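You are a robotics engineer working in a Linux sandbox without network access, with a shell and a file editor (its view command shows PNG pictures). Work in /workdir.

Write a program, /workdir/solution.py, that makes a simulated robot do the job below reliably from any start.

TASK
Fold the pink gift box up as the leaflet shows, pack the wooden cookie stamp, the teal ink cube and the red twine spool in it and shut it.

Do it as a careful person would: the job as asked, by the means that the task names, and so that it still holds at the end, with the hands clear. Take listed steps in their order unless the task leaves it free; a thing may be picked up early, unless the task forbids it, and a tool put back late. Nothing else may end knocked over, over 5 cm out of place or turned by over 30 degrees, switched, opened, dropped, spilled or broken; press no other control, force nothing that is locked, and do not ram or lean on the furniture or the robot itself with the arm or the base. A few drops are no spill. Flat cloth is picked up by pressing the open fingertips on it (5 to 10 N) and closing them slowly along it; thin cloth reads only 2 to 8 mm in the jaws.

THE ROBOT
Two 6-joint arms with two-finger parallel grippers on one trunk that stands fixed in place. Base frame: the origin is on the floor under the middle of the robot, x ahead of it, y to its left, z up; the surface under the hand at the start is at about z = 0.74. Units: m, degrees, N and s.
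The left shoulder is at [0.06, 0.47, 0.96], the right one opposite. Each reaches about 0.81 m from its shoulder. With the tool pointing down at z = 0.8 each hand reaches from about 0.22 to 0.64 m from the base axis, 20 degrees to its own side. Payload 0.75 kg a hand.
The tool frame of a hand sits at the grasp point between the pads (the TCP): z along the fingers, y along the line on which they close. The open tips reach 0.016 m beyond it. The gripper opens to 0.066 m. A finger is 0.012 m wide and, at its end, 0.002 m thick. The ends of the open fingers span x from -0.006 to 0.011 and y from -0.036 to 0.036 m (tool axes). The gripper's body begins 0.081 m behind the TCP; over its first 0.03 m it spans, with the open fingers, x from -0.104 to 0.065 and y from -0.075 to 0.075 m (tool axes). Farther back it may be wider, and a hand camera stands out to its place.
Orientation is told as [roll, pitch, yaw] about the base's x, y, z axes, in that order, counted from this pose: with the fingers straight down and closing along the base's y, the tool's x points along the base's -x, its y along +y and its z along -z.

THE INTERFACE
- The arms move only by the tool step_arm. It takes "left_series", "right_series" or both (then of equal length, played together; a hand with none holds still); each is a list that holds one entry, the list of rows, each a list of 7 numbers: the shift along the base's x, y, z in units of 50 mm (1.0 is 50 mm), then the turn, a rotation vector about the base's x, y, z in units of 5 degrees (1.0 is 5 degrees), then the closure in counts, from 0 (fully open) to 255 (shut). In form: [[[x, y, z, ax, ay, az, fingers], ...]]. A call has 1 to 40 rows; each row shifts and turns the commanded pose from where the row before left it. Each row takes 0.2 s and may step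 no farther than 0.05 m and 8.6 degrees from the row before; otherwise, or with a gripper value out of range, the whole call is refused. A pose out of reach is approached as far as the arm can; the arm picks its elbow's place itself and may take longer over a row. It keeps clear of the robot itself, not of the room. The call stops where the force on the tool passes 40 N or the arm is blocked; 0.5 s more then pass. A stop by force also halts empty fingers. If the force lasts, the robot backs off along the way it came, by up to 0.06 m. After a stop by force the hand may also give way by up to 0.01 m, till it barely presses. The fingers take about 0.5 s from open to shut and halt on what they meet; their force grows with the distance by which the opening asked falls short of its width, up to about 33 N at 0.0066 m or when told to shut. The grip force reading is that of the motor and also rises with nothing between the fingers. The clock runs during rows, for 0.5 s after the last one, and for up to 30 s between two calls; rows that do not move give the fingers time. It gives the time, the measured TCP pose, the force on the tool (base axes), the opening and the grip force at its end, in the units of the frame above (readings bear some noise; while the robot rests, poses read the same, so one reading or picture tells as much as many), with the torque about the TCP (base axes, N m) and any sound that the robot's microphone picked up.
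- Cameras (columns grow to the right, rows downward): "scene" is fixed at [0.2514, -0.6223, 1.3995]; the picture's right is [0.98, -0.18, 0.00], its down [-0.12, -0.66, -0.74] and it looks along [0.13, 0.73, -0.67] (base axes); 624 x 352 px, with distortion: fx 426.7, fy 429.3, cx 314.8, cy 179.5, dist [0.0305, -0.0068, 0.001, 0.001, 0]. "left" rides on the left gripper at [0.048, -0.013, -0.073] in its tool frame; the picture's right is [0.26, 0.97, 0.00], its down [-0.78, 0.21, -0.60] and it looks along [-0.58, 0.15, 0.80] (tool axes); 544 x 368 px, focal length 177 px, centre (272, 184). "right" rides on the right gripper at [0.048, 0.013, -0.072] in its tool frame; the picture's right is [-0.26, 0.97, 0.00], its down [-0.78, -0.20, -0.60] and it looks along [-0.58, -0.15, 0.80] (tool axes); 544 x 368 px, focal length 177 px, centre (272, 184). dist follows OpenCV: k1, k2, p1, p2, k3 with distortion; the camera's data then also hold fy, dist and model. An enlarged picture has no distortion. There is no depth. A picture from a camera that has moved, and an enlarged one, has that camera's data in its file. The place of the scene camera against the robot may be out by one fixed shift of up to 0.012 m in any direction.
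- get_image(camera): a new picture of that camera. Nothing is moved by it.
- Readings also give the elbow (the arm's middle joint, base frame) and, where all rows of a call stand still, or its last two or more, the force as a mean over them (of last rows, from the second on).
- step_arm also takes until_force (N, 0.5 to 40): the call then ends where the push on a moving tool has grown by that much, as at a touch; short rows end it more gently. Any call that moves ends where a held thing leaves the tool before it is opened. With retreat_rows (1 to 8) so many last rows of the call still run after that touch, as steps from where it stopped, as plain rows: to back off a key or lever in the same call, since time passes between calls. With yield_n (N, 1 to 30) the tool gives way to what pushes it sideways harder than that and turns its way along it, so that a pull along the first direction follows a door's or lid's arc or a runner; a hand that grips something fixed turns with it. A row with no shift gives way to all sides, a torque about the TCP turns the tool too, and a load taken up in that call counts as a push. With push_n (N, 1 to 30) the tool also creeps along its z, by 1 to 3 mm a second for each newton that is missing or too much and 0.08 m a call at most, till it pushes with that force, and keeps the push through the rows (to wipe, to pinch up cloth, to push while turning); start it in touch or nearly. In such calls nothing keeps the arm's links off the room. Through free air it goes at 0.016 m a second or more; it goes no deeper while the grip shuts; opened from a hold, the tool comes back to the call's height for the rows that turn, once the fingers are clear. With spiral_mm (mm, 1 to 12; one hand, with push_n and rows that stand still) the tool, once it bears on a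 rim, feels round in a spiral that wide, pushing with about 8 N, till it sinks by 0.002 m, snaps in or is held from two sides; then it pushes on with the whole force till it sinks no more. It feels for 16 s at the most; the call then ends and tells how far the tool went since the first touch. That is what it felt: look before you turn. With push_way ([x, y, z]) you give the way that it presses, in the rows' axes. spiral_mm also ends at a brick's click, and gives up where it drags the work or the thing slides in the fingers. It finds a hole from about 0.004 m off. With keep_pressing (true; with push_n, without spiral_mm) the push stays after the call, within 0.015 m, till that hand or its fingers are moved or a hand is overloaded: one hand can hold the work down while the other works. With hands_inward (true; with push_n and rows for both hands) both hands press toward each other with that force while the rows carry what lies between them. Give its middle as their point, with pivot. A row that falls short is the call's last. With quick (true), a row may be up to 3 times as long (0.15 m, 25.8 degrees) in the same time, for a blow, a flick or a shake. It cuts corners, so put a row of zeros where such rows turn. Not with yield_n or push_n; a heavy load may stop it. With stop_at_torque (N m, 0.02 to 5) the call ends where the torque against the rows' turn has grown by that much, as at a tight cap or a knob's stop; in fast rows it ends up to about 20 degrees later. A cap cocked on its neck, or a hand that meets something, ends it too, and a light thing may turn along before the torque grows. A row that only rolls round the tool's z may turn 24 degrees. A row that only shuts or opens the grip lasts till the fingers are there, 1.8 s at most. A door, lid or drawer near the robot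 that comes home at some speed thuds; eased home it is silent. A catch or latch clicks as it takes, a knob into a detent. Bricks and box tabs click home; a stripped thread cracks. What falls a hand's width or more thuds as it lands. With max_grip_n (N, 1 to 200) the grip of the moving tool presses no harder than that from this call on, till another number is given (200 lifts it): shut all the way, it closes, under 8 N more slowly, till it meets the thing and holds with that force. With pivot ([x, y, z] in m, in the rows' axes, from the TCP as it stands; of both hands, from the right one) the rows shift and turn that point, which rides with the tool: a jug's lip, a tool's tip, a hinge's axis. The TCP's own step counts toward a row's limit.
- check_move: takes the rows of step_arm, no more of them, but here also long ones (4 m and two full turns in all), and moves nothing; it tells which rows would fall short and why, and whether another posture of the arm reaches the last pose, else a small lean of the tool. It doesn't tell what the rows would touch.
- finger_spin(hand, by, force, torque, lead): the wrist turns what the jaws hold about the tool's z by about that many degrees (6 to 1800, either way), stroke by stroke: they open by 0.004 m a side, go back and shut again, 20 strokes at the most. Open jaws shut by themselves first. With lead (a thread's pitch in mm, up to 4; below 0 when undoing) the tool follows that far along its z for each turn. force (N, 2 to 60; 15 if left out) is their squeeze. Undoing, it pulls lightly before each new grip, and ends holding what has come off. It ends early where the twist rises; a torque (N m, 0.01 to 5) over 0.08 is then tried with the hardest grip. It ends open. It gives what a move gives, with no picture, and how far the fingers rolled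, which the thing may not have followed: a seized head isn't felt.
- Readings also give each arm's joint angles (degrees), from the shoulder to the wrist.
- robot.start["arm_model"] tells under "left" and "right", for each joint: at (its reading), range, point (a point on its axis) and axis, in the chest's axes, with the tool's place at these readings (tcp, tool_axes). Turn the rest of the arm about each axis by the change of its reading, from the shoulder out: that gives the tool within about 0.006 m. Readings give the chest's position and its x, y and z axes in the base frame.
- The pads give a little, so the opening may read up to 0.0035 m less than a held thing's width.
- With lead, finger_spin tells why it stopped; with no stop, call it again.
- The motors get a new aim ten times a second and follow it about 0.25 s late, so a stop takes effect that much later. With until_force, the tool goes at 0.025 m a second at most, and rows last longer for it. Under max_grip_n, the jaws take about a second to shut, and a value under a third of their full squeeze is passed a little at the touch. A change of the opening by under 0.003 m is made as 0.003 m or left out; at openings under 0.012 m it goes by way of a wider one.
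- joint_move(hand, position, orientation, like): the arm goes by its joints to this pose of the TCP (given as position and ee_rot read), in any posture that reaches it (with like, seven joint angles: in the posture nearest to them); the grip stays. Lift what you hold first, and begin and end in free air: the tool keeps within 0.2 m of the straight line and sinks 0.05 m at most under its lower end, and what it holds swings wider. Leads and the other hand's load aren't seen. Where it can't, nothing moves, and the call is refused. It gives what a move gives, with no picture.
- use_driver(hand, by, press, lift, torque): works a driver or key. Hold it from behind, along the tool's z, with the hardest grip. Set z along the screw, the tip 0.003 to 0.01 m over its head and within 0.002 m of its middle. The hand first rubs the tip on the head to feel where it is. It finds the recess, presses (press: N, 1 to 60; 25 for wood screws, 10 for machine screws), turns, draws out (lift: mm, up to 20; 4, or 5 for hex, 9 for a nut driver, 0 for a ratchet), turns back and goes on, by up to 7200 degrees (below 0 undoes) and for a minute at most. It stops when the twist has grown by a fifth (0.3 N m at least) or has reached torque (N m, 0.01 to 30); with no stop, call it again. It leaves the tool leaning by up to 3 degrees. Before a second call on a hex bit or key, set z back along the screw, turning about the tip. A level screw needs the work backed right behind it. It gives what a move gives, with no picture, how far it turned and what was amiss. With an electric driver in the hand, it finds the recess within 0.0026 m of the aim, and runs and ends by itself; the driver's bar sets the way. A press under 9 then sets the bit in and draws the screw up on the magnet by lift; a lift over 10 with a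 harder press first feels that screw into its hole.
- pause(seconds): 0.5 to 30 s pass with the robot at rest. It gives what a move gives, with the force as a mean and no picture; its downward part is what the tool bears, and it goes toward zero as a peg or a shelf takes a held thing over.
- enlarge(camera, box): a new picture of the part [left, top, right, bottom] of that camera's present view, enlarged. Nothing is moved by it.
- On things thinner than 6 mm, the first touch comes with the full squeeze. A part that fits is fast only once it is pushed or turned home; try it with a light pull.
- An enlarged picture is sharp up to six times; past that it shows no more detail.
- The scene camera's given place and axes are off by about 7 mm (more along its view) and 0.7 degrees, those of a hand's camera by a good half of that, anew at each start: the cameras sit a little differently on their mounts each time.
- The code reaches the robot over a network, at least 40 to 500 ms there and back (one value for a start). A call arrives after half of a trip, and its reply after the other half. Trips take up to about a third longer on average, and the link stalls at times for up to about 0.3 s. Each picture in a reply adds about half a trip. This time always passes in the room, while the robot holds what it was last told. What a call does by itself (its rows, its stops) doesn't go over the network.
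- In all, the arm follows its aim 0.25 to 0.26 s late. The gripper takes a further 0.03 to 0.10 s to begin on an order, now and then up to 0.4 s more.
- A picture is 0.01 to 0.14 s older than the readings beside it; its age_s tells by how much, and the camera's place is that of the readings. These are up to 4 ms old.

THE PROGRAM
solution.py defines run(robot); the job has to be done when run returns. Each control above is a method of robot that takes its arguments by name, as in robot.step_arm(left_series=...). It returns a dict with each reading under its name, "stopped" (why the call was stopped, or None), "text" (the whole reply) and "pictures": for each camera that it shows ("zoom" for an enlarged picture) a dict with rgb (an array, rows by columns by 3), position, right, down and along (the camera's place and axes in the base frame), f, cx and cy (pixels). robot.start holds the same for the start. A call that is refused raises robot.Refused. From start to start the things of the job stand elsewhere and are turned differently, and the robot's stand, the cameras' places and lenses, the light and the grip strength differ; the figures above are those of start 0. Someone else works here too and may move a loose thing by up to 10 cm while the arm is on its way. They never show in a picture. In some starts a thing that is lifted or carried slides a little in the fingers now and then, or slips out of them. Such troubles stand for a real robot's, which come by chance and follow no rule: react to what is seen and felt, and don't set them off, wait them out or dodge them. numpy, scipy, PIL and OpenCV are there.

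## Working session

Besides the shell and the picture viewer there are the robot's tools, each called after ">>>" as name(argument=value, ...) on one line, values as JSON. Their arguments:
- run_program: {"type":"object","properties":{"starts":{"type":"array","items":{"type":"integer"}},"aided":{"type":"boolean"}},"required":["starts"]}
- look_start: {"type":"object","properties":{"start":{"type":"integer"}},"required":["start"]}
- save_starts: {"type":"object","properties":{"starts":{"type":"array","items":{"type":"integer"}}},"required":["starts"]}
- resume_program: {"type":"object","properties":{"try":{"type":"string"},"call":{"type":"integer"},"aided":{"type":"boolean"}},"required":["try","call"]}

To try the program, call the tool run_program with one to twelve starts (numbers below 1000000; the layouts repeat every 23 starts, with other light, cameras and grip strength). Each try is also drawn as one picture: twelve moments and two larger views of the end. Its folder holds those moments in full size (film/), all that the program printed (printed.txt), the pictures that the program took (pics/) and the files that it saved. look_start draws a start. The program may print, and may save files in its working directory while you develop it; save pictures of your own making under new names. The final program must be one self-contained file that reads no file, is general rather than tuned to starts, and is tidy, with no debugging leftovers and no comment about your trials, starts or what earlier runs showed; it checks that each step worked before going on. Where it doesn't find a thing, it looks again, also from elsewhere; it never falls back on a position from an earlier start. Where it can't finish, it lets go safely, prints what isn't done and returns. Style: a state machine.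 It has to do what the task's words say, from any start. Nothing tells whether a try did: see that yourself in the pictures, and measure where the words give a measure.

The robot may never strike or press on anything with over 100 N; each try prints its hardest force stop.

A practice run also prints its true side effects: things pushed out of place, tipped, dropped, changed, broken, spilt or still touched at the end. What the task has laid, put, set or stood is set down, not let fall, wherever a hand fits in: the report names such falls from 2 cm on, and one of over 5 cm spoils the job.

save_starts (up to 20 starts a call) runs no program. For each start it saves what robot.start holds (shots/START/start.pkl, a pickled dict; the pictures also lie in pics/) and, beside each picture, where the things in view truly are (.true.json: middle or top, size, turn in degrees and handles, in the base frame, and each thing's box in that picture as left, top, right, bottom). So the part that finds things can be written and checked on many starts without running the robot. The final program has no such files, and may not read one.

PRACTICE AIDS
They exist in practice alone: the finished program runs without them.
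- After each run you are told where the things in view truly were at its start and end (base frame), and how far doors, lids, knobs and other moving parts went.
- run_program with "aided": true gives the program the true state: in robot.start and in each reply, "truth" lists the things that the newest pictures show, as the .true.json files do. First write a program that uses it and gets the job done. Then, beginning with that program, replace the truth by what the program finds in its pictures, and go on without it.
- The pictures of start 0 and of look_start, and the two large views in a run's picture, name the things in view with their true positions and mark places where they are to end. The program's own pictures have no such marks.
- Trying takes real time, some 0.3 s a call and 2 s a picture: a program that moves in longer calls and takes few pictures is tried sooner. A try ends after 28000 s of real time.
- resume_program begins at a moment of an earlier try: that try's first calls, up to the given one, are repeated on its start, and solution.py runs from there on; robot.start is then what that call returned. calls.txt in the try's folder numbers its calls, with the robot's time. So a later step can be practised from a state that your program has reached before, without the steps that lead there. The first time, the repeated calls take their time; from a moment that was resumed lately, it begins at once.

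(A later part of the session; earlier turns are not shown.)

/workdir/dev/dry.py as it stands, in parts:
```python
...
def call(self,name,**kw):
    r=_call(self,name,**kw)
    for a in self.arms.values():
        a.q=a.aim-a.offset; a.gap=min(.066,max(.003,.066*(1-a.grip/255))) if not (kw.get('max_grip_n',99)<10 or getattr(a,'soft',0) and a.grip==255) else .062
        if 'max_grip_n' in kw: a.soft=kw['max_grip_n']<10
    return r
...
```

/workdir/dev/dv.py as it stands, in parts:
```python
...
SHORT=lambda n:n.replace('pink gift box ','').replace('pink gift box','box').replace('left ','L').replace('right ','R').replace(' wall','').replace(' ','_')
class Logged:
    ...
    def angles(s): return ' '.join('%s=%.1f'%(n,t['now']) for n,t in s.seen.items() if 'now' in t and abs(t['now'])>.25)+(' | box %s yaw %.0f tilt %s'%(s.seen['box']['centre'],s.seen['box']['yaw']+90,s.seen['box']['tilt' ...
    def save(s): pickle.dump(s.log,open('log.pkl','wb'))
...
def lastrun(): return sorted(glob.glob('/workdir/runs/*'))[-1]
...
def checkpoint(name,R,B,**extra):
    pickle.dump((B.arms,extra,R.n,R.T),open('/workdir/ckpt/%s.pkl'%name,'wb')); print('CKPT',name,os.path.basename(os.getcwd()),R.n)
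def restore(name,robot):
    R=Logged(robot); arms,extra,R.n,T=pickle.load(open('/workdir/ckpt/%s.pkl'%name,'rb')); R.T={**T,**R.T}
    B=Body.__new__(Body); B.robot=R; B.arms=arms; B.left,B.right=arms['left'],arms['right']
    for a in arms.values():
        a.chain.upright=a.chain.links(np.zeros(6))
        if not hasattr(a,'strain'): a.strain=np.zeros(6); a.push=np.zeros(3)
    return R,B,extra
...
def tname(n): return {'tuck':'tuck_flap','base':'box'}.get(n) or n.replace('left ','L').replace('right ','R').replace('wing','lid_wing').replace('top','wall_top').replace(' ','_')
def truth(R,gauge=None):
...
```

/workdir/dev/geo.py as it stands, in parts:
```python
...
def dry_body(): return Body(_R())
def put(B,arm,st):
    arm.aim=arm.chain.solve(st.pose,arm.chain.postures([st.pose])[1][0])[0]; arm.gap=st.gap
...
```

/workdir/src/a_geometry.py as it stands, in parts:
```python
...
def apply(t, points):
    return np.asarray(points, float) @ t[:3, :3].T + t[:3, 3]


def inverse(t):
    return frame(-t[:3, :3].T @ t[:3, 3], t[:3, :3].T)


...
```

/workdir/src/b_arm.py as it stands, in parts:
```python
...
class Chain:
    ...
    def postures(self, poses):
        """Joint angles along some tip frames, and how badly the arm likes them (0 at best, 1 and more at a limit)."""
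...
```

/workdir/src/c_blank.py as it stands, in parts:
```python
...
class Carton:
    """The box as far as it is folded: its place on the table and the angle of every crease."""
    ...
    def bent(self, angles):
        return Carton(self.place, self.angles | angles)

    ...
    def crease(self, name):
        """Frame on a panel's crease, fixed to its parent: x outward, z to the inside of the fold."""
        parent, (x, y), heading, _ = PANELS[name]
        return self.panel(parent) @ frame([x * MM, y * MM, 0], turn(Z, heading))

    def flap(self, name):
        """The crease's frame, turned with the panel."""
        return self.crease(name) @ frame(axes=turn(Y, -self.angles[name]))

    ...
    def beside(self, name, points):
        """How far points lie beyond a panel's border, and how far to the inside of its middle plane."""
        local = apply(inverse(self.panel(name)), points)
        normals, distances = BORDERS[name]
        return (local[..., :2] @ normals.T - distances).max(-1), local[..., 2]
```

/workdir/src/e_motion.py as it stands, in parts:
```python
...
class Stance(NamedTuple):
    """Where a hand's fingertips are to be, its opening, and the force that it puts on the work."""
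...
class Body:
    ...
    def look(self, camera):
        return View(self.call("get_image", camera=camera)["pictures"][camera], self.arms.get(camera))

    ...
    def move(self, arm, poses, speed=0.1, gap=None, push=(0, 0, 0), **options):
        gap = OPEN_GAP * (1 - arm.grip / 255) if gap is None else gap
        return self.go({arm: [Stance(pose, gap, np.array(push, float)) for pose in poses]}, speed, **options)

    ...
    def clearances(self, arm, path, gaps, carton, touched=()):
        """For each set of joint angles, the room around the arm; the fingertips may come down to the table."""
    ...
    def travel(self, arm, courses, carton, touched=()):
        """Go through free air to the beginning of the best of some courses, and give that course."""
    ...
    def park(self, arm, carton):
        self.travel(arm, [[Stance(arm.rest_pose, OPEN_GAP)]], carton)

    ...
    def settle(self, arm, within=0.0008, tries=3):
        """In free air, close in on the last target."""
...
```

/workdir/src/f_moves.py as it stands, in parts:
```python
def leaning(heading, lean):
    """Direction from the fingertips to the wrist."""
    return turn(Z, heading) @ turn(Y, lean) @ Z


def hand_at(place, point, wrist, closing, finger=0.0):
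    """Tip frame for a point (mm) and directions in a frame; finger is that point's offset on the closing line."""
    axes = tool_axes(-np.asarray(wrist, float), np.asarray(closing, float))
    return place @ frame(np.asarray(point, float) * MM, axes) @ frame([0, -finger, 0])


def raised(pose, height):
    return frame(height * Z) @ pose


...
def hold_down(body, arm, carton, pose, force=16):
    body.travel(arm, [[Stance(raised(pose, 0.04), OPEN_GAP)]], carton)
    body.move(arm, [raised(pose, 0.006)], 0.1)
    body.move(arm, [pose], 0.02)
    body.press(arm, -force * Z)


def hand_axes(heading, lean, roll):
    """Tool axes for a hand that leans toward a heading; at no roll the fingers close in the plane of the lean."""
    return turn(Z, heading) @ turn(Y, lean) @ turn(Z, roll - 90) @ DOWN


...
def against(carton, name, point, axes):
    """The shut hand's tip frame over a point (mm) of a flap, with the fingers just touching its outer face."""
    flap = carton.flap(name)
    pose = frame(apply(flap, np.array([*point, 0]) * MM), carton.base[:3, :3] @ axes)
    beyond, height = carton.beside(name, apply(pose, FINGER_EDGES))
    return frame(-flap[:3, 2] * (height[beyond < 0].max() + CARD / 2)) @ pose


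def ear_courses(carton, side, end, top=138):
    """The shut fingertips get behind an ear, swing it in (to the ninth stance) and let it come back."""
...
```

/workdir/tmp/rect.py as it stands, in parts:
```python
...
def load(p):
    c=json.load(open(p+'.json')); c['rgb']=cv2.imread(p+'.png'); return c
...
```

```bash
cd /workdir; cat dev/dv.py dev/geo.py dev/dry.py dev/calls.py dev/show.py dev/contact.py; cat solution.py; cat tmp/g3.py
```

```text
"""Development harness: loads the source parts, logs calls."""
import glob, pickle, sys, os
for _f in sorted(glob.glob('/workdir/src/[a-x]_*.py')): exec(compile(open(_f).read(),_f,'exec'))
from lab import montage
np.set_printoptions(precision=2,suppress=True,linewidth=200)
SHORT=lambda n:n.replace('pink gift box ','').replace('pink gift box','box').replace('left ','L').replace('right ','R').replace(' wall','').replace(' ','_')
class Logged:
    def __init__(s,robot): s.r=robot; s.start=robot.start; s.Refused=robot.Refused; s.log=[('start',{},robot.start)]; s.T={}; s.n=0; s.note(robot.start)
    def note(s,r):
        s.seen={SHORT(t['name']):t for t in r.get('truth',[])}; s.T.update(s.seen)
    def __getattr__(s,name):
        def f(**kw):
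            r=getattr(s.r,name)(**kw); s.log.append((name,kw,r)); s.n+=1; s.note(r)
            if r.get('stopped'): print('  [%d] stopped:'%s.n,r['stopped'][:150])
            for k in r:
                if 'sound' in k or 'hear' in k or 'mic' in k: print('  [%d] SOUND'%s.n,k,r[k])
            return r
        return f
    def angles(s): return ' '.join('%s=%.1f'%(n,t['now']) for n,t in s.seen.items() if 'now' in t and abs(t['now'])>.25)+(' | box %s yaw %.0f tilt %s'%(s.seen['box']['centre'],s.seen['box']['yaw']+90,s.seen['box']['tilt']) if 'box' in s.seen else '')
    def save(s): pickle.dump(s.log,open('log.pkl','wb'))
def zoom_at(B,sc,P,size):
    v=View(sc); (u,w_),d=v.project(np.array(P,float)); w=size*v.focal[0]/d/2; h=w*352/624
    u=np.clip(u,w,624-w); w_=np.clip(w_,h,352-h)
    return B.call('enlarge',camera='scene',box=[float(x) for x in(u-w,w_-h,u+w,w_+h)])['pictures']['zoom']
def pics(run,sel=None):
    log=pickle.load(open(run+'/log.pkl','rb'))
    return [p['rgb'] for l in log[1:] for k,p in l[2].get('pictures',{}).items() if sel is None or k in sel]
def lastrun(): return sorted(glob.glob('/workdir/runs/*'))[-1]
os.makedirs('/workdir/ckpt',exist_ok=True)
def checkpoint(name,R,B,**extra):
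    pickle.dump((B.arms,extra,R.n,R.T),open('/workdir/ckpt/%s.pkl'%name,'wb')); print('CKPT',name,os.path.basename(os.getcwd()),R.n)
def restore(name,robot):
    R=Logged(robot); arms,extra,R.n,T=pickle.load(open('/workdir/ckpt/%s.pkl'%name,'rb')); R.T={**T,**R.T}
    B=Body.__new__(Body); B.robot=R; B.arms=arms; B.left,B.right=arms['left'],arms['right']
    for a in arms.values():
        a.chain.upright=a.chain.links(np.zeros(6))
        if not hasattr(a,'strain'): a.strain=np.zeros(6); a.push=np.zeros(3)
    return R,B,extra
def hand(box,p,az,tilt,roll=0):
    """tip at p (mm, box frame, z from table); body leans toward azimuth az by tilt; roll 0: closing line in the lean plane."""
    return box@frame(np.array(p,float)*MM,turn(Z,az)@turn(Y,tilt)@turn(Z,roll-90)@DOWN)
def finger(T,gap,which=1):
    """pose such that the finger at tool y=which*gap/2 has its inner tip edge at T."""
    return T@frame([0,-which*gap/2,0])
def rel(box,arm): return apply(inverse(box),arm.pose[:3,3])*1e3
def cal_quick(R,B):
    b=R.T['box']; place=np.array([*b['centre'][:2],np.radians(b['yaw']+90)]); box=lying(*place); views=[]
    B.move(B.left,[frame([.33,.35,.95],DOWN)],.2)
    for arm,sg in((B.right,-1),(B.left,1)):
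        E=[]
        for (x,y,z,yaw,tx,ty) in [(0,60,180,-45,0,0),(0,90,130,-90,10,0),(30,100,110,-20,-30,0),(60,120,150,-120,-20,10),(-10,60,100,30,-20,0),(50,150,90,-70,-45,0),(0,80,120,10,0,-25),(80,60,140,-60,-15,25)]:
            if sg<0: y+=20; tx-=12
            T=box@frame(np.array([x,sg*y,z])*MM,turn(X,sg*tx)@turn(Y,ty)@turn(Z,sg*yaw)@DOWN)
            try: B.move(arm,[T],.15)
            except Trouble as e: continue
            B.call('pause',seconds=.5); views.append(B.look(arm.side)); E.append((arm.pose-arm.target)[:3,3])
        arm.command[:3,3]+=np.mean(E,0); print('err',np.mean(E,0)*1e3,np.std(E,0)*1e3)
        B.move(arm,[frame([.35,sg*.3,.95],DOWN)],.2)
    place,med,used=calibrate([B.left,B.right],views,place); print(place*[1e3,1e3,57.3],med,len(used))
    return place
def true_box(R,place0,b0):
    b=R.T['box']; 
    if 'Lfront_ear' in R.seen and 0: pass
    return lying(place0[0]+b['centre'][0]-b0['centre'][0],place0[1]+b['centre'][1]-b0['centre'][1],place0[2]+np.radians(b['yaw']-b0['yaw']))
CENTRES={'front':(-90.3,0),'back':(90.6,0),'lid':(179.3,0),'tuck':(265.5,0),'base':(0,0)}
for _s,_k in(('left',1),('right',-1)):
    for _n,_c in {'front ear':(-89.1,116.2),'back ear':(89.1,116.2),'outer':(0,124.9),'top':(0,159.8),'inner':(0,194.1),'wing':(180,106)}.items(): CENTRES[_s+' '+_n]=(_c[0],_k*_c[1])
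def tname(n): return {'tuck':'tuck_flap','base':'box'}.get(n) or n.replace('left ','L').replace('right ','R').replace('wing','lid_wing').replace('top','wall_top').replace(' ','_')
def truth(R,gauge=None):
    ang={n:R.T[tname(n)]['now'] for n in PANELS if n!='base' and tname(n) in R.T}
    b=R.seen.get('box',R.T['box']); c=Carton([0,0,0],ang); names=[n for n in PANELS if tname(n) in R.seen and all(p is None or tname(p) in R.seen for p in chain_of(n))]
    if len(names)<3: x=np.r_[b['centre'][:2],np.radians(b['yaw']+90)]
    else:
        A=np.array([apply(c.panel(n),np.r_[CENTRES[n],0]*MM)[:2] for n in names]); W=np.array([R.seen[tname(n)]['centre'][:2] for n in names])
        a,w=A-A.mean(0),W-W.mean(0); yaw=np.arctan2((a[:,0]*w[:,1]-a[:,1]*w[:,0]).sum(),(a*w).sum())
        x=np.r_[W.mean(0)-rotation([0,0,yaw])[:2,:2]@A.mean(0),yaw]
    if gauge is not None:
        x=np.r_[apply(gauge,[x[0],x[1],0])[:2],x[2]+np.arctan2(gauge[1,0],gauge[0,0])]
    return Carton(x,ang)
def chain_of(n):
    p=PANELS[n][0]
    return [] if p in(None,'base') else [p]+chain_of(p)
def gauge_of(R,place): return lying(*place)@inverse(truth(R).base)
def brief(R):
    c=truth(R); b=R.seen.get('box',{})
    return ' '.join('%s=%.0f'%(n,t['now']) for n,t in R.seen.items() if 'now' in t and abs(t['now'])>1.5)+' |%.0f %.0f %.1f'%tuple(c.place*[1e3,1e3,57.3])+(' tilt%d'%b['tilt'] if b.get('tilt') else '')
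"""Geometric clearance checker and wireframe views (dev only)."""
from dv import *
def _box(lo,hi,step=7):
    ax=[np.linspace(a,b,max(2,int((b-a)/step)+1)) for a,b in zip(lo,hi)]
    P=np.stack(np.meshgrid(*ax,indexing='ij'),-1).reshape(-1,3)
    return P[((P==lo)|(P==hi)).any(1)]
BOXES={'rail':([-32,-75,-131],[28,75,-97]),'d405':([-106,-25,-150],[-55,25,-97]),'mount':([-60,-20,-150],[-30,20,-110]),'cam':([28,-30,-125],[63,30,-92]),'body':([-37,-35,-215],[33,35,-131])}
BODY={k:_box(*map(np.array,v)) for k,v in BOXES.items()}
def finger_pts(g):
    P=[]
    for d in np.r_[0:52:3,52:97:7]:
        k=min(d/52,1); w,t=6+24*k,2+25*k
        for s in(1,-1):
            for x in np.linspace(-w,w,2+int(w/2.5)): P+=[(x,s*(g/2),-d),(x,s*(g/2+t),-d)]
            for y in np.linspace(0,t,2+int(t/4)): P+=[(-w,s*(g/2+y),-d),(w,s*(g/2+y),-d)]
    return np.array(P)
_F={}
def parts(T,gap):
    g=round(gap*1e3); 
    if g not in _F: _F[g]=finger_pts(g)
    F=_F[g]; d={'tip':F[F[:,2]>-26],'finger':F[F[:,2]<=-26],**BODY}
    return {k:apply(T,v*MM) for k,v in d.items()}
def poly_dist(P,C):
    a=C; b=np.roll(C,-1,0); d=b-a
    t=np.clip(((P[:,None]-a)*d).sum(2)/(d*d).sum(1),0,1); D=np.linalg.norm(P[:,None]-a-t[...,None]*d,axis=2).min(1)
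    ins=(((a[:,1]>P[:,None,1])!=(b[:,1]>P[:,None,1]))&(P[:,None,0]<a[:,0]+(P[:,None,1]-a[:,1])*d[:,0]/(d[:,1]+1e-12))).sum(1)%2==1
    return np.where(ins,0,D)
def clearance(T,gap,car,other=None,skip=(),lim=12):
    """list of (mm, hand part, obstacle) under lim"""
    out=[]; H=parts(T,gap)
    inv={n:inverse(car.panel(n)) for n in PANELS} if car else {}
    for k,P in H.items():
        if k!='tip': out.append(((P[:,2].min()-TABLE)*1e3,k,'table'))
        out.append((np.maximum(P[:,0]-.15,P[:,2]-.83).min()*1e3,k,'stand'))
        for n,I in inv.items():
            if (k,n) in skip or n in skip: continue
            L=apply(I,P)*1e3; L=L[np.abs(L[:,2])<lim+2]
            if len(L): out.append((np.hypot(poly_dist(L[:,:2],np.array(PANELS[n][3],float)),L[:,2]).min()-1.5,k,n))
    if other is not None:
        from scipy.spatial import cKDTree
        O=cKDTree(np.vstack(list(parts(*other).values())))
        for k,P in H.items(): out.append((O.query(P,distance_upper_bound=.05)[0].min()*1e3-4,k,'other'))
    return sorted(o for o in out if o[0]<lim)
def fmt(c): return ' '.join('%s/%s:%.0f'%(k,n,d) for d,k,n in c[:5])
START=pickle.load(open('/workdir/shots/16/start.pkl','rb'))
def reach(side,poses,q=None):
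    A=Arm(START,side); out=[]
    if q is None: q=A.chain.postures(poses)[1][0]
    if q is None: q=A.q
    for T in poses:
        here=A.chain.forward(q)
        for k in range(1,4): q,_=A.chain.solve(blend(here,T,k/4),q)
        q,m=A.chain.solve(T,q); out.append((m*1e3,np.degrees(q),np.degrees(np.minimum(q-A.chain.limits[:,0],A.chain.limits[:,1]-q)).min()))
    return out
def draw(items,path='/workdir/tmp/a.png',size=420,views=((200,25),(270,10),(180,89))):
    ims=[]
    for car,hands in items:
        for az,el in views:
            R=turn(Z,az)@turn(Y,-el); c=apply(car.base,[0,0,.08]); im=np.full((size,size,3),255,np.uint8)
            pr=lambda P:np.int32(np.c_[size/2+((P-c)@R[:,1])*size/.55,size/2-((P-c)@R[:,2])*size/.55])
            for n in PANELS: cv2.polylines(im,[pr(apply(car.panel(n),np.c_[np.array(PANELS[n][3])*MM,np.zeros(len(PANELS[n][3]))]))],1,(200,0,90),1,cv2.LINE_AA)
            for (T,g),col in zip(hands,((0,0,200),(0,130,0))):
                for k,P in parts(T,g).items(): cv2.polylines(im,[cv2.convexHull(pr(P))],1,col,1,cv2.LINE_AA)
            ims.append(im)
    montage(ims,len(views)*(1 if len(items)<3 else 2),path,1)
def check(side,stances,cars,other=None,skip=(),q=None,lim=10):
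    """prints reach and clearance for each stance; cars: one Carton or one per stance"""
    rs=reach(side,[s.pose for s in stances],q); A=Arm(START,side)
    for k,(s,(m,qq,mg)) in enumerate(zip(stances,rs)):
        car=cars[k] if isinstance(cars,list) else cars; o=other[k] if isinstance(other,list) else other
        w=A.chain.links(np.radians(qq))[1]; d=np.linalg.norm(w[4]-w[1])
        print('%d %s d%.2f q%s %s'%(k,'MISS%.0f'%m if m>1 else '',d,np.int32(qq),fmt(clearance(s.pose,s.gap,car,o and (o.pose,o.gap),skip,lim))))
    return np.radians(rs[-1][1])

class _R:
    start=START
def dry_body(): return Body(_R())
def put(B,arm,st):
    arm.aim=arm.chain.solve(st.pose,arm.chain.postures([st.pose])[1][0])[0]; arm.gap=st.gap
def describe(car,T):
    A=car.base[:3,:3].T@T[:3,:3]; w=-A[:,2]; h=np.degrees(np.arctan2(w[1],w[0])); l=np.degrees(np.arccos(w[2])); r=hand_axes(h,l,0).T@A
    return 'h%.0f l%.0f r%.0f'%(h,l,-np.degrees(np.arctan2(r[1,0],r[0,0])))
def report(B,arm,courses,car,touched=(),idx=(1,-2)):
    t=time.time(); c,q=B.choose(arm,courses,car,touched); cost,P=arm.chain.postures([s.pose for s in c]); room=B.clearances(arm,P,[s.gap for s in c],car,touched)
    d=[np.linalg.norm(np.subtract(*arm.chain.links(x)[1][[4,1]])) for x in P]
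    return c,'cost %.2f %s d%.2f pitch%.0f room%.0f (%.1fs)'%(B.cost,'>'.join(describe(car,c[i].pose) for i in idx),max(d),np.degrees(np.abs(P[:,4])).min(),room.min()*1e3,time.time()-t)
"""Dry run of solution.py against a kinematic stand-in (perfect tracking, no physics), to catch crashes and reach errors."""
import sys,pickle,copy,time; sys.path.insert(0,'/workdir/dev')
import dv,os
from dv import *
os.chdir('/workdir/tmp')
class Fake:
    class Refused(Exception): pass
    start=pickle.load(open('/workdir/shots/16/start.pkl','rb'))
    def __getattr__(s,name):
        def f(**kw):
            for k in('left_series','right_series'):
                if k in kw:
                    r=np.array(kw[k][0]); assert len(r)<=40
                    a,b=np.linalg.norm(r[:,:3],axis=1).max(),np.linalg.norm(r[:,3:6],axis=1).max()*5
                    if a>1 or b>8.6: print('!! ROW TOO LONG',a,b)
                    s.rows+=len(r)
            c=kw.get('camera','scene')
            return {'left_gripper_force':0,'right_gripper_force':0,'text':'','stopped':None,'pictures':{c:s.start['pictures'][c],'zoom':s.start['pictures'][c]}}
        return f
    rows=0
_call=Body.call
def call(self,name,**kw):
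    r=_call(self,name,**kw)
    for a in self.arms.values():
        a.q=a.aim-a.offset; a.gap=min(.066,max(.003,.066*(1-a.grip/255))) if not (kw.get('max_grip_n',99)<10 or getattr(a,'soft',0) and a.grip==255) else .062
        if 'max_grip_n' in kw: a.soft=kw['max_grip_n']<10
    return r
Body.call=call
dv.checkpoint=lambda *a,**k:None
import runpy; t=time.time(); F=Fake(); runpy.run_path('/workdir/solution.py')['run'](F); print('dry ok %.1fs rows %d'%(time.time()-t,F.rows))
import sys; sys.path.insert(0,'/workdir/dev')
from dv import *
# calls.py side [first:last] [run]: readings after each call
a=sys.argv[1:]; side=a[0]; run=a[2] if len(a)>2 else lastrun(); log=pickle.load(open(run+'/log.pkl','rb'))
for i,(n,kw,r) in eval('list(enumerate(log))[%s]'%(a[1] if len(a)>1 else ':')):
    if side+'_position' not in r: print(i,n,kw.get('camera','')); continue
    rows=len((kw.get(side+'_series') or [[]])[0])
    print(i,n[:5],rows,'p',(np.array(r[side+'_position'])*1e3).round(1),'r',r[side+'_ee_rot'],'F',r[side+'_ft_force'],'g%.1f/%.1f'%(r[side+'_finger_gap']*1e3,r[side+'_gripper_force']),' '.join('%s=%.0f'%(SHORT(t['name']),t['now']) for t in r.get('truth',[]) if abs(t.get('now',0))>1.5),r.get('stopped') or '')
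import sys; sys.path.insert(0,'/workdir/dev')
from dv import *
# usage: show.py cams idx cols scale [run]
a=sys.argv[1:]; run=a[4] if len(a)>4 else lastrun()
ims=pics(run,a[0].split(',')); print(len(ims),'pictures')
if len(a)>1 and a[1]!='all': ims=[ims[int(i)] for i in a[1].split(',')] if ':' not in a[1] else eval('ims[%s]'%a[1])
montage([(255*(i/255)**.75).astype(np.uint8) for i in ims],int(a[2]) if len(a)>2 else 3,'/workdir/tmp/a.png',float(a[3]) if len(a)>3 else .7)
"""contact.py ckpt side flap radius [run]: the flap's edge and crease in the tip frame at each picture."""
import sys; sys.path.insert(0,'/workdir/dev')
from dv import *
a=sys.argv[1:]; arms,E,_,T=pickle.load(open('/workdir/ckpt/%s.pkl'%a[0],'rb')); A=arms[a[1]]; G=E['G']
log=pickle.load(open((a[4] if len(a)>4 else lastrun())+'/log.pkl','rb'))
class R: pass
R.T=dict(T)
for i,(n,kw,r) in enumerate(log):
    R.seen={SHORT(t['name']):t for t in r.get('truth',[])}; R.T.update(R.seen)
    if a[1]+'_position' in r: A.read(r)
    if n in('get_image',):
        c=truth(R,G); I=inverse(c.crease(a[2])); P=I@A.pose; y=P[1,3]
        e=apply(inverse(A.pose)@c.flap(a[2]),[float(a[3])*MM,y,0])*1e3
        print(i,'ang %.0f'%c.angles[a[2]],'edge in tip frame',e,'gap/2 %.1f'%(A.gap*500),'tips in crease',apply(P,[[0,A.gap/2,0],[0,-A.gap/2,0]]).ravel()*1e3,'F',I[:3,:3]@A.force)
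import sys; sys.path.insert(0,'/workdir/dev')
from dv import *
def run(robot):
    R,B,E=restore('e6',robot); G,sc=E['G'],E['sc']
    def see(t):
        B.look('scene'); print(t,brief(R)); return truth(R,G)
    try:
        L,Rt=B.left,B.right
        car=see('start')
        for k in range(2): car=see(('pinch',pinch_up(B,L,car,'front',62.7,along=-15,hand=-1)))
        hold_down(B,Rt,car,hand_at(car.base,(0,-130,3),leaning(-90,35),-X),20)
        a,b=hook_course(car.crease('front'),car.angles['front'],152,along=-5,hand=-1)
        B.travel(L,a[0].pose,OPEN_GAP,car); B.go({L:a[1:]},.08)
        for part in (b[:3],b[3:6],b[6:]):
            B.go({L:part},.04); see((L.force,(L.pose-L.target)[:3,3]*1e3))
        B.call('pause',seconds=6); print(brief(R))
        B.go({L:b[6:-1][::-1]},.08); B.move(L,[raised(L.target,.08)]); car=see('released')
        B.move(Rt,[raised(Rt.target,.05)]); B.travel(Rt,Rt.rest_pose,OPEN_GAP,car); car=see('free')
        checkpoint('e7',R,B,G=G,sc=sc)
        for k in range(2): car=see(('pinch',pinch_up(B,L,car.bent({'right inner':0}),'right inner',61,along=-10,hand=-1)))
        for k in range(2): car=see(('pinch',pinch_up(B,L,car.bent({'left inner':0}),'left inner',61,along=10,hand=1)))
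        checkpoint('e8',R,B,G=G,sc=sc)
    finally: R.save()
import sys; sys.path.insert(0,'/workdir/dev')
from geo import *
B=dry_body()
for a in B.arms.values():
    q=np.radians([30,20,100,40,50,-60]); print(np.degrees(a.chain.postures([a.chain.forward(q)])[1]))
for place in [(.35,.22,-20),(.36,.22,-10),(.34,.13,-10),(.35,.13,0),(.35,.06,0),(.40,.0,10)]:
    car=Carton(np.array(place)*[1,1,np.pi/180],{'back':85,'lid':3,'left wing':14,'front':85,'left front ear':80,'left back ear':80}); print(place)
    put(B,B.right,Stance(B.right.rest_pose,.066))
    c,t=report(B,B.left,grip_courses(car,'left',35),car,['front'],(1,)); print('  hold',t); put(B,B.left,c[-1])
    for end in('back','front'):
        n=f'right {end} ear'
        c,t=report(B,B.right,ear_courses(car,'right',end),car,[n],(1,8)); print('  ',n,t)
        car=car.bent({n:80})
```

View /workdir/start0/pics/000_scene.png

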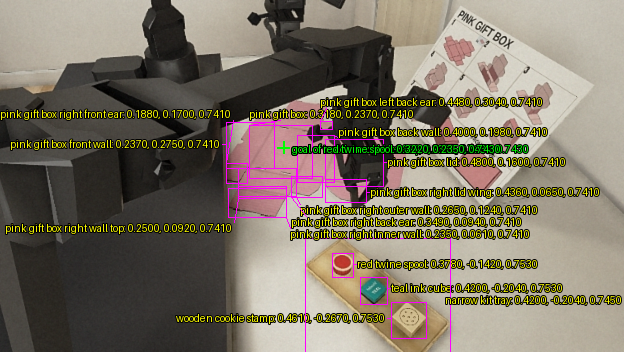

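```bash
cd /workdir; ls tmp | head -80; ls ckpt; ls runs/025_start16 runs/025_start16/film; python3 - <<'E'
import json
d=json.load(open('shots/16/pics/000_scene.true.json'))
t=d if isinstance(d,list) else d.get('things',d)
for x in t: print(str(x)[:330])
E
```

```text
D.pkl
a.png
b.png
cal1.pkl
g1.py
g2.py
g3.py
lay.py
lay2.py
lay3.py
log.pkl
rect.py
rect2.py
sheet0.png
sheet1.png
t1.py
t2.py
t3.py
t4.py
t5.py
t6.py
t7.py
t8.py
t9.py
cal1.pkl
cal16.pkl
e1.pkl
e2.pkl
e3.pkl
e4.pkl
e5.pkl
e6.pkl
e7.pkl
e8.pkl
runs/025_start16:
calls.txt
film
film.png
log.pkl
pics
printed.txt
solution.py

runs/025_start16/film:
00_163s.png
01_163s.png
02_183s.png
03_207s.png
04_228s.png
05_232s.png
06_243s.png
07_265s.png
08_290s.png
09_318s.png
10_346s.png
11_349s.png
{'name': 'pink gift box', 'centre': [0.382, 0.183, 0.741], 'size': [0.186, 0.118, 0.003], 'yaw': -91.0, 'tilt': 0, 'foot_top_z': [0.74, 0.743], 'box': [266, 124, 313, 176]}
{'name': 'wooden cookie stamp', 'centre': [0.462, -0.18, 0.753], 'size': [0.04, 0.04, 0.019], 'yaw': 105.0, 'tilt': 0, 'foot_top_z': [0.744, 0.763], 'box': [366, 244, 391, 268]}
{'name': 'pink gift box inside', 'top': [0.386, 0.183, 0.743], 'size': [0.142, 0.091], 'yaw': -91.0}
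{'name': 'teal ink cube', 'centre': [0.389, -0.199, 0.753], 'size': [0.034, 0.034, 0.018], 'yaw': 105.0, 'tilt': 0, 'foot_top_z': [0.744, 0.762], 'box': [345, 265, 364, 285]}
{'name': 'red twine spool', 'centre': [0.317, -0.219, 0.753], 'size': [0.038, 0.038, 0.019], 'yaw': 105.0, 'tilt': 0, 'foot_top_z': [0.744, 0.763], 'box': [321, 285, 337, 304]}
{'name': 'pink gift box front wall', 'centre': [0.292, 0.184, 0.741], 'moves': 'turns', 'axis': [0.01, 1.0, 0.0], 'pivot': [0.323, 0.184, 0.741], 'now': 0.0, 'shut_open': [90.0, 0.0], 'box': [246, 136, 283, 194]}
{'name': 'narrow kit tray', 'centre': [0.389, -0.199, 0.745], 'size': [0.1, 0.25, 0.01], 'yaw': 105.0, 'tilt': 0, 'foot_top_z': [0.74, 0.75], 'box': [300, 231, 407, 327]}
{'name': 'pink gift box right front ear', 'centre': [0.292, 0.068, 0.741], 'handles': [[0.295, 0.047, 0.741]], 'moves': 'turns', 'axis': [-1.0, 0.01, 0.0], 'pivot': [0.29, 0.094, 0.741], 'now': -0.0, 'shut_open': [90.0, 0.0], 'box': [265, 190, 275, 201]}
{'name': 'pink gift box right outer wall', 'centre': [0.381, 0.058, 0.741], 'moves': 'turns', 'axis': [-1.0, 0.01, 0.0], 'pivot': [0.381, 0.09, 0.741], 'now': -0.0, 'shut_open': [90.0, 0.0]}
{'name': 'pink gift box right wall top', 'centre': [0.38, 0.023, 0.741], 'moves': 'turns', 'axis': [-1.0, 0.01, 0.0], 'pivot': [0.38, 0.027, 0.741], 'now': 0.0, 'shut_open': [90.0, 0.0]}
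{'name': 'pink gift box back wall', 'centre': [0.473, 0.182, 0.741], 'moves': 'turns', 'axis': [-0.01, -1.0, 0.0], 'pivot': [0.441, 0.182, 0.741], 'now': -0.0, 'shut_open': [90.0, 0.0], 'box': [304, 118, 338, 147]}
{'name': 'pink gift box left front ear', 'centre': [0.294, 0.3, 0.741], 'handles': [[0.298, 0.321, 0.741]], 'moves': 'turns', 'axis': [1.0, -0.01, 0.0], 'pivot': [0.292, 0.274, 0.741], 'now': -0.0, 'shut_open': [90.0, 0.0], 'box': [245, 123, 266, 142]}
{'name': 'pink gift box right inner wall', 'centre': [0.38, -0.011, 0.741], 'handles': [[0.38, -0.034, 0.741]], 'moves': 'turns', 'axis': [-1.0, 0.01, 0.0], 'pivot': [0.38, 0.02, 0.741], 'now': 0.0, 'shut_open': [90.0, 0.0], 'box': [328, 208, 343, 219]}
{'name': 'pink gift box right back ear', 'centre': [0.47, 0.066, 0.741], 'handles': [[0.466, 0.045, 0.741]], 'moves': 'turns', 'axis': [-1.0, 0.01, 0.0], 'pivot': [0.472, 0.092, 0.741], 'now': 0.0, 'shut_open': [90.0, 0.0]}
{'name': 'pink gift box left outer wall', 'centre': [0.383, 0.308, 0.741], 'moves': 'turns', 'axis': [1.0, -0.01, 0.0], 'pivot': [0.383, 0.276, 0.741], 'now': -0.0, 'shut_open': [90.0, 0.0], 'box': [259, 108, 304, 135]}
{'name': 'pink gift box left wall top', 'centre': [0.384, 0.343, 0.741], 'moves': 'turns', 'axis': [1.0, -0.01, 0.0], 'pivot': [0.384, 0.339, 0.741], 'now': 0.0, 'shut_open': [90.0, 0.0], 'box': [260, 107, 295, 119]}
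```

```bash
cd /workdir; cat >> dev/dv.py <<'E'
ABBR={'front':'F','back':'B','lid':'lid','tuck':'tuck'}
for _s in('left','right'):
    for _n,_a in{'front ear':'fe','back ear':'be','outer':'o','top':'t','inner':'i','wing':'w'}.items(): ABBR[_s+' '+_n]=_s[0].upper()+_a
class Eye:
    """see(tag): pictures from some cameras, prints the merged truth, gives the true carton"""
    def __init__(s,R,B,G): s.R,s.B,s.G=R,B,G; s.last={}
    def __call__(s,tag='',cams=('scene',),full=False):
        seen={}
        for c in cams: s.B.look(c); seen.update(s.R.seen)
        s.R.seen=seen; c=truth(s.R,s.G); b=seen.get('box',{}); out=[]
        for n,a in c.angles.items():
            if n in ABBR and tname(n) in seen and (full and abs(a)>1.5 or abs(a-s.last.get(n,0))>1.5): out.append('%s=%.0f'%(ABBR[n],a)); s.last[n]=a
        print('[%d]'%s.R.n,tag,' '.join(out),'|%.0f %.0f %.1f'%tuple(c.place*[1e3,1e3,57.3]),'tilt%d'%b['tilt'] if b.get('tilt') else '')
        return c
ALL=('scene','left','right')
E
cat > solution.py <<'E'
import sys; sys.path.insert(0,'/workdir/dev')
from dv import *
def run(robot):
    R,B,E=restore('e7',robot); G,sc=E['G'],E['sc']; see=Eye(R,B,G)
    def ear(arm,car,side,end):
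        name=f'{side} {end} ear'
        c=B.travel(arm,ear_courses(car,side,end),car,[name]); print(name,'cost %.2f'%B.cost)
        B.go({arm:c[1:2]},.08); B.settle(arm)
        for part in (c[2:5],c[5:7],c[7:9]):
            B.go({arm:part},.04); see('',('scene',arm.side))
        B.call('pause',seconds=4); B.go({arm:c[9:]},.06)
        return see('done',('scene',arm.side))
    try:
        L,Rt=B.left,B.right
        car=see('start',ALL)
        hold_down(B,Rt,car,hand_at(car.base,(0,-170,3),leaning(-115,30),-X),18)
        car=ear(L,car,'left','back'); car=ear(L,car,'left','front')
        B.move(Rt,[raised(Rt.target,.05)]); B.park(Rt,car); car=see('free',ALL)
        checkpoint('e8',R,B,G=G,sc=sc)
    finally: R.save()
E
python3 dev/dry.py
```

```text
[141] start  |372 210 -17.2 
left back ear cost 0.01
[150]   |372 210 -17.2 
[153]   |372 210 -17.2 
[156]   |372 210 -17.2 
[160] done  |372 210 -17.2 
left front ear cost 0.00
[165]   |372 210 -17.2 
[168]   |372 210 -17.2 
[171]   |372 210 -17.2 
[175] done  |372 210 -17.2 
[180] free  |372 210 -17.2 
dry ok 1.0s rows 176
```

>>> resume_program(try="025_start16", call=138, aided=true)

```text
start 16: the program ran to its end; ended at 312 s after 48 calls; force stops 0; side effects: none; picture: runs/026_start16/film.png
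truly, at the start (base frame, m): pink gift box middle [0.382, 0.183, 0.741], turned -91.0 degrees; wooden cookie stamp middle [0.462, -0.18, 0.753], turned 105.0 degrees; pink gift box inside top [0.386, 0.183, 0.743], turned -91.0 degrees; teal ink cube middle [0.389, -0.199, 0.753], turned 105.0 degrees; red twine spool middle [0.317, -0.219, 0.753], turned 105.0 degrees; pink gift box front wall middle [0.292, 0.184, 0.741], turned to 0.0 degrees (shut 90.0, open 0.0); narrow kit tray middle [0.389, -0.199, 0.745], turned 105.0 degrees; pink gift box right front ear middle [0.292, 0.068, 0.741], turned to -0.0 degrees (shut 90.0, open 0.0); pink gift box right outer wall middle [0.381, 0.058, 0.741], turned to -0.0 degrees (shut 90.0, open 0.0); pink gift box right wall top middle [0.38, 0.023, 0.741], turned to 0.0 degrees (shut 90.0, open 0.0); pink gift box back wall middle [0.473, 0.182, 0.741], turned to -0.0 degrees (shut 90.0, open 0.0); pink gift box left front ear middle [0.294, 0.3, 0.741], turned to -0.0 degrees (shut 90.0, open 0.0); pink gift box right inner wall middle [0.38, -0.011, 0.741], turned to 0.0 degrees (shut 90.0, open 0.0); pink gift box right back ear middle [0.47, 0.066, 0.741], turned to 0.0 degrees (shut 90.0, open 0.0); pink gift box left outer wall middle [0.383, 0.308, 0.741], turned to -0.0 degrees (shut 90.0, open 0.0); pink gift box left wall top middle [0.384, 0.343, 0.741], turned to 0.0 degrees (shut 90.0, open 0.0)
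truly, at the end (base frame, m): pink gift box middle [0.374, 0.21, 0.741], turned -107.0 degrees; wooden cookie stamp middle [0.462, -0.18, 0.753], turned 105.0 degrees; pink gift box inside top [0.378, 0.209, 0.743], turned -107.0 degrees; teal ink cube middle [0.389, -0.199, 0.753], turned 105.0 degrees; red twine spool middle [0.317, -0.219, 0.753], turned 105.0 degrees; pink gift box left front ear middle [0.365, 0.313, 0.776], turned to 77.7 degrees (shut 90.0, open 0.0); pink gift box left back ear middle [0.448, 0.288, 0.779], turned to 75.9 degrees (shut 90.0, open 0.0); pink gift box left outer wall middle [0.411, 0.33, 0.742], turned to 0.0 degrees (shut 90.0, open 0.0); pink gift box left wall top middle [0.422, 0.363, 0.742], turned to 0.8 degrees (shut 90.0, open 0.0); pink gift box left inner wall middle [0.432, 0.396, 0.743], turned to 0.9 degrees (shut 90.0, open 0.0); pink gift box left lid wing middle [0.503, 0.28, 0.855], turned to 13.6 degrees (shut 90.0, open 0.0); pink gift box front wall middle [0.313, 0.229, 0.772], turned to 80.1 degrees (shut 90.0, open 0.0); pink gift box back wall middle [0.443, 0.189, 0.77], turned to 66.3 degrees (shut 90.0, open 0.0); pink gift box lid middle [0.476, 0.179, 0.852], turned to 0.8 degrees (shut 90.0, open 0.0); pink gift box tuck flap middle [0.508, 0.169, 0.931], turned to 0.1 degrees (shut 90.0, open 0.0); pink gift box right front ear middle [0.274, 0.12, 0.77], turned to -11.2 degrees (shut 90.0, open 0.0)
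truly, parts that move: pink gift box front wall turns from 90 (shut) to 0 (open) degrees: 0 at the start, 0 to 137.4 on the way, 80.1 at the end; pink gift box right front ear turns from 90 (shut) to 0 (open) degrees: -0 at the start, -26.9 to 0.5 on the way, -11.2 at the end; pink gift box right outer wall turns from 90 (shut) to 0 (open) degrees: -0 at the start, -0 to 2.2 on the way, 0 at the end; pink gift box right wall top turns from 90 (shut) to 0 (open) degrees: 0 at the start, -0.4 to 0.2 on the way, -0.2 at the end; pink gift box back wall turns from 90 (shut) to 0 (open) degrees: -0 at the start, -0 to 78.4 on the way, 66.3 at the end; pink gift box left front ear turns from 90 (shut) to 0 (open) degrees: -0 at the start, -3.8 to 135 on the way, 77.7 at the end; pink gift box right inner wall turns from 90 (shut) to 0 (open) degrees: 0 at the start, -0.1 to 0.5 on the way, 0.2 at the end; pink gift box right back ear turns from 90 (shut) to 0 (open) degrees: 0 at the start, -1.2 to 0 on the way, -0.9 at the end
[141] start F=80 B=76 Lw=14 Rfe=-11 |372 210 -16.9 
left back ear cost 0.01
[153]  Lbe=22 Lo=-2 Ro=2 |375 214 -17.2 tilt2
[156]  Lbe=92 |375 214 -17.2 
[159]  B=66 Lbe=132 Ro=0 |375 214 -17.2 
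[163] done Lbe=76 |375 214 -17.2 
left front ear cost 0.00
[171]  F=100 Lfe=14 |376 213 -17.5 tilt2
[174]  F=92 Lfe=84 Ro=2 |376 213 -17.7 tilt2
[177]  F=85 Lfe=135 Ro=0 |376 213 -17.7 
[181] done Lfe=78 Lo=0 |376 213 -17.7 
[186] free F=80 |374 209 -17.4 
CKPT e8 026_start16 186
```

```bash
cd /workdir; python3 - <<'E'
import sys; sys.path.insert(0,'dev')
from dv import *
log=pickle.load(open(lastrun()+'/log.pkl','rb'))
for i,(n,kw,r) in enumerate(log[:26]):
    T={SHORT(t['name']):t.get('now') for t in r.get('truth',[])}
    print(i+138,n,kw.get('camera',''),[k for k in kw if 'series' in k],{k:T.get(k) for k in('back','lid','Lback_ear','Llid_wing','tuck_flap')},r.get('left_ft_force'))
E
python3 dev/show.py scene,left 0,2,3,4,5,6,7,8,9 3 .6
```

```text
138 start  [] {'back': 76.4, 'lid': 1.1, 'Lback_ear': -0.9, 'Llid_wing': 13.6, 'tuck_flap': 0.1} [0.5, -0.4, -3.7]
139 get_image scene [] {'back': 76.4, 'lid': 1.1, 'Lback_ear': -0.9, 'Llid_wing': 13.6, 'tuck_flap': 0.1} None
140 get_image left [] {'back': 76.4, 'lid': 1.1, 'Lback_ear': -0.9, 'Llid_wing': 13.6, 'tuck_flap': 0.1} None
141 get_image right [] {'back': 76.4, 'lid': 1.1, 'Lback_ear': -0.9, 'Llid_wing': 13.6, 'tuck_flap': 0.1} None
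142 step_arm  ['right_series'] {'back': 76.4, 'lid': 1.1, 'Lback_ear': None, 'Llid_wing': 13.6, 'tuck_flap': 0.1} [1.0, -1.0, -3.4]
143 step_arm  ['right_series'] {'back': 76.4, 'lid': 1.1, 'Lback_ear': None, 'Llid_wing': 13.6, 'tuck_flap': 0.1} [0.6, -0.9, -3.4]
144 step_arm  ['right_series'] {'back': 76.3, 'lid': 1.0, 'Lback_ear': None, 'Llid_wing': 13.6, 'tuck_flap': 0.1} [0.8, -0.3, -3.4]
145 step_arm  ['right_series'] {'back': 76.2, 'lid': 1.0, 'Lback_ear': None, 'Llid_wing': 13.6, 'tuck_flap': 0.1} [0.8, -0.5, -3.4]
146 step_arm  ['left_series'] {'back': None, 'lid': None, 'Lback_ear': -0.9, 'Llid_wing': 13.6, 'tuck_flap': None} [2.2, 0.1, 3.4]
147 step_arm  ['left_series'] {'back': 76.2, 'lid': None, 'Lback_ear': -0.9, 'Llid_wing': 13.6, 'tuck_flap': None} [3.1, 0.1, 2.7]
148 step_arm  ['left_series'] {'back': 76.2, 'lid': None, 'Lback_ear': -0.9, 'Llid_wing': 13.6, 'tuck_flap': None} [-9.1, 1.9, 3.2]
149 step_arm  ['left_series'] {'back': 76.2, 'lid': None, 'Lback_ear': -0.9, 'Llid_wing': 13.6, 'tuck_flap': None} [2.1, 0.6, 1.6]
150 step_arm  ['left_series'] {'back': 76.2, 'lid': None, 'Lback_ear': -0.9, 'Llid_wing': 13.6, 'tuck_flap': None} [-0.8, 1.1, 0.8]
151 step_arm  ['left_series'] {'back': None, 'lid': None, 'Lback_ear': 21.3, 'Llid_wing': 13.6, 'tuck_flap': None} [9.4, 0.4, -5.2]
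152 get_image scene [] {'back': None, 'lid': None, 'Lback_ear': 21.4, 'Llid_wing': 13.6, 'tuck_flap': None} None
153 get_image left [] {'back': None, 'lid': None, 'Lback_ear': 21.5, 'Llid_wing': 13.6, 'tuck_flap': None} None
154 step_arm  ['left_series'] {'back': None, 'lid': None, 'Lback_ear': 89.0, 'Llid_wing': 13.6, 'tuck_flap': None} [7.7, 1.0, -5.2]
155 get_image scene [] {'back': None, 'lid': None, 'Lback_ear': 91.2, 'Llid_wing': 13.6, 'tuck_flap': None} None
156 get_image left [] {'back': None, 'lid': None, 'Lback_ear': 91.8, 'Llid_wing': 13.6, 'tuck_flap': None} None
157 step_arm  ['left_series'] {'back': 66.2, 'lid': None, 'Lback_ear': 131.5, 'Llid_wing': 13.6, 'tuck_flap': None} [2.7, 1.2, 0.6]
158 get_image scene [] {'back': 66.2, 'lid': None, 'Lback_ear': 131.6, 'Llid_wing': 13.6, 'tuck_flap': None} None
159 get_image left [] {'back': 66.2, 'lid': None, 'Lback_ear': 131.7, 'Llid_wing': 13.6, 'tuck_flap': None} None
160 pause  [] {'back': 66.2, 'lid': None, 'Lback_ear': 131.7, 'Llid_wing': 13.6, 'tuck_flap': None} [2.1, 1.0, 1.5]
161 step_arm  ['left_series'] {'back': None, 'lid': None, 'Lback_ear': 76.0, 'Llid_wing': 13.6, 'tuck_flap': None} [-0.6, -1.7, -5.4]
162 get_image scene [] {'back': None, 'lid': None, 'Lback_ear': 76.0, 'Llid_wing': 13.6, 'tuck_flap': None} None
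163 get_image left [] {'back': None, 'lid': None, 'Lback_ear': 76.0, 'Llid_wing': 13.6, 'tuck_flap': None} None
20 pictures
```

View /workdir/tmp/a.png

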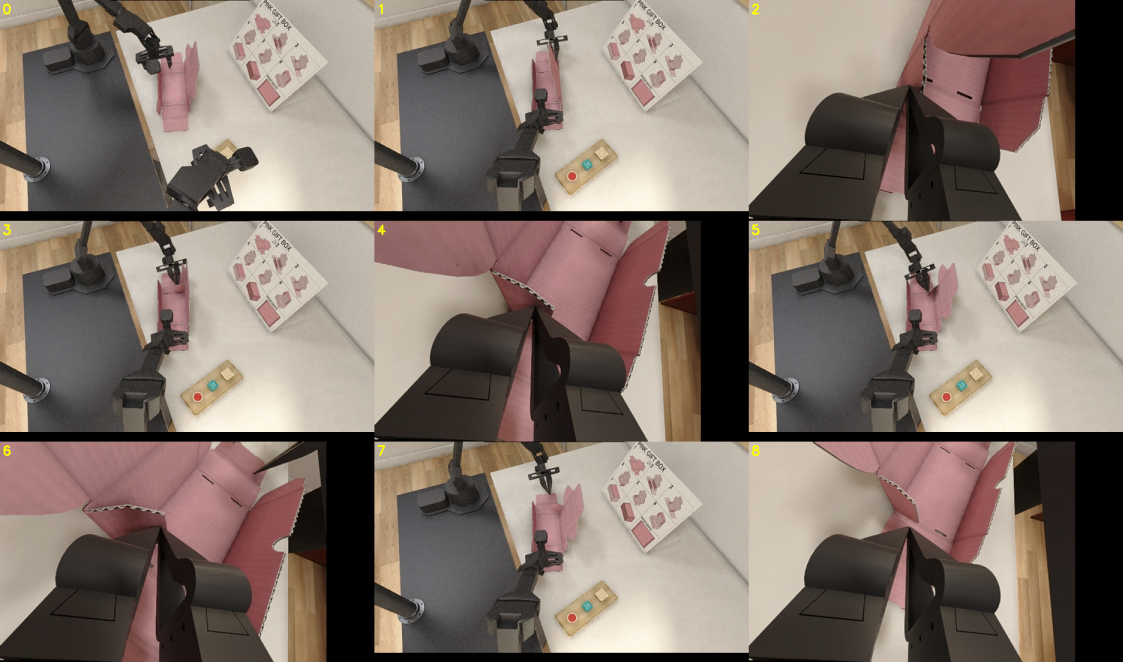

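```bash
cd /workdir
cat > tmp/g4.py <<'E'
import sys; sys.path.insert(0,'/workdir/dev')
from geo import *
B=dry_body()
def contact(car,name,pose):
    P=apply(pose,FINGER_EDGES); beyond,h=car.beside(name,P); k=np.where(beyond<0,h,-1).argmax(); l=apply(inverse(car.flap(name)),P[k])*1e3
    return l[0],31-l[1]*np.sign(car.crease(name)[2,1])*-1
car=Carton([.35,.09,0],{'back':84,'lid':2,'left wing':14,'front':84,'left front ear':80,'left back ear':80})
put(B,B.left,Stance(B.left.rest_pose,.066)); A=B.right
for end in('back','front'):
    name=f'right {end} ear'; print(name,car.crease(name)[2,1])
    for th in(0,45,90,138):
        st=car.bent({name:th}); res=[]
        for h,l,r in product(range(45,151,15),(20,30,40,50),(0,90,180,270)):
            T=against(st,name,(45,-19*np.sign(car.crease(name)[2,1])),hand_axes(-h,l,r))
            cost,q=A.chain.postures([T]); room=B.clearances(A,q,[0],st,[name]).min()
            cr,ch=contact(st,name,T)
            if room>.008 and cost<.5: res.append((round(ch/cr,1),-round(room*1e3),h,l,r,round(cost,2)))
        print(th,len(res),sorted(res)[:9])
E
python3 tmp/g4.py
```

```text
right back ear 0.9945218953682733
0 21 [(np.float64(0.3), -9, 135, 50, 180, np.float64(0.02)), (np.float64(0.5), -13, 60, 50, 0, np.float64(0.07)), (np.float64(0.5), -13, 60, 50, 180, np.float64(0.12)), (np.float64(0.5), -13, 75, 50, 0, np.float64(0.01)), (np.float64(0.5), -13, 75, 50, 180, np.float64(0.01)), (np.float64(0.5), -11, 60, 40, 0, np.float64(0.05)), (np.float64(0.5), -9, 60, 40, 180, np.float64(0.08)), (np.float64(0.6), -9, 60, 50, 270, np.float64(0.08)), (np.float64(0.7), -15, 90, 50, 180, np.float64(0.01))]
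45 38 [(np.float64(0.3), -14, 75, 50, 0, np.float64(0.01)), (np.float64(0.3), -14, 75, 50, 180, np.float64(0.01)), (np.float64(0.4), -14, 90, 50, 0, np.float64(0.02)), (np.float64(0.4), -14, 90, 50, 180, np.float64(0.02)), (np.float64(0.4), -14, 105, 50, 180, np.float64(0.01)), (np.float64(0.4), -13, 105, 50, 0, np.float64(0.01)), (np.float64(0.4), -12, 90, 40, 0, np.float64(0.02)), (np.float64(0.4), -9, 90, 40, 180, np.float64(0.01)), (np.float64(0.4), -8, 75, 50, 270, np.float64(0.01))]
90 41 [(np.float64(0.3), -17, 105, 40, 180, np.float64(0.05)), (np.float64(0.3), -17, 120, 40, 0, np.float64(0.36)), (np.float64(0.3), -17, 120, 40, 180, np.float64(0.35)), (np.float64(0.3), -16, 90, 50, 180, np.float64(0.02)), (np.float64(0.3), -16, 105, 40, 0, np.float64(0.06)), (np.float64(0.3), -16, 105, 50, 0, np.float64(0.01)), (np.float64(0.3), -16, 105, 50, 180, np.float64(0.01)), (np.float64(0.3), -16, 120, 50, 0, np.float64(0.01)), (np.float64(0.3), -15, 105, 40, 90, np.float64(0.05))]
138 2 [(np.float64(0.3), -9, 120, 40, 0, np.float64(0.33)), (np.float64(0.6), -15, 150, 20, 90, np.float64(0.02))]
right front ear -0.9945218953682733
0 92 [(np.float64(0.3), -14, 45, 50, 0, np.float64(0.01)), (np.float64(0.3), -14, 45, 50, 180, np.float64(0.01)), (np.float64(0.4), -20, 45, 40, 0, np.float64(0.01)), (np.float64(0.4), -20, 45, 40, 180, np.float64(0.01)), (np.float64(0.5), -21, 60, 20, 0, np.float64(0.03)), (np.float64(0.5), -21, 60, 20, 180, np.float64(0.01)), (np.float64(0.5), -19, 150, 20, 0, np.float64(0.0)), (np.float64(0.5), -19, 150, 20, 180, np.float64(0.0)), (np.float64(0.5), -15, 120, 40, 180, np.float64(0.06))]
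45 103 [(np.float64(0.3), -17, 135, 30, 0, np.float64(0.07)), (np.float64(0.3), -17, 135, 30, 180, np.float64(0.08)), (np.float64(0.3), -16, 120, 40, 180, np.float64(0.16)), (np.float64(0.3), -16, 135, 40, 0, np.float64(0.06)), (np.float64(0.3), -16, 135, 40, 180, np.float64(0.07)), (np.float64(0.3), -16, 150, 40, 180, np.float64(0.02)), (np.float64(0.3), -15, 120, 40, 0, np.float64(0.16)), (np.float64(0.3), -15, 135, 30, 90, np.float64(0.08)), (np.float64(0.3), -15, 135, 30, 270, np.float64(0.07))]
90 62 [(np.float64(0.2), -19, 90, 30, 0, np.float64(0.02)), (np.float64(0.2), -17, 90, 40, 0, np.float64(0.02)), (np.float64(0.3), -17, 105, 40, 0, np.float64(0.09)), (np.float64(0.3), -17, 105, 40, 180, np.float64(0.08)), (np.float64(0.3), -17, 120, 40, 0, np.float64(0.31)), (np.float64(0.3), -17, 120, 40, 180, np.float64(0.31)), (np.float64(0.3), -16, 90, 50, 0, np.float64(0.01)), (np.float64(0.3), -16, 90, 50, 180, np.float64(0.01)), (np.float64(0.3), -16, 120, 50, 0, np.float64(0.0))]
138 30 [(np.float64(0.3), -11, 75, 50, 0, np.float64(0.01)), (np.float64(0.3), -11, 90, 50, 0, np.float64(0.01)), (np.float64(0.3), -9, 75, 40, 0, np.float64(0.02)), (np.float64(0.4), -12, 90, 50, 270, np.float64(0.01)), (np.float64(1.0), -13, 105, 20, 90, np.float64(0.0)), (np.float64(1.0), -13, 105, 20, 270, np.float64(0.0)), (np.float64(1.2), -12, 105, 20, 0, np.float64(0.0)), (np.float64(1.2), -12, 105, 30, 90, np.float64(0.01)), (np.float64(1.2), -11, 105, 30, 270, np.float64(0.01))]
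```

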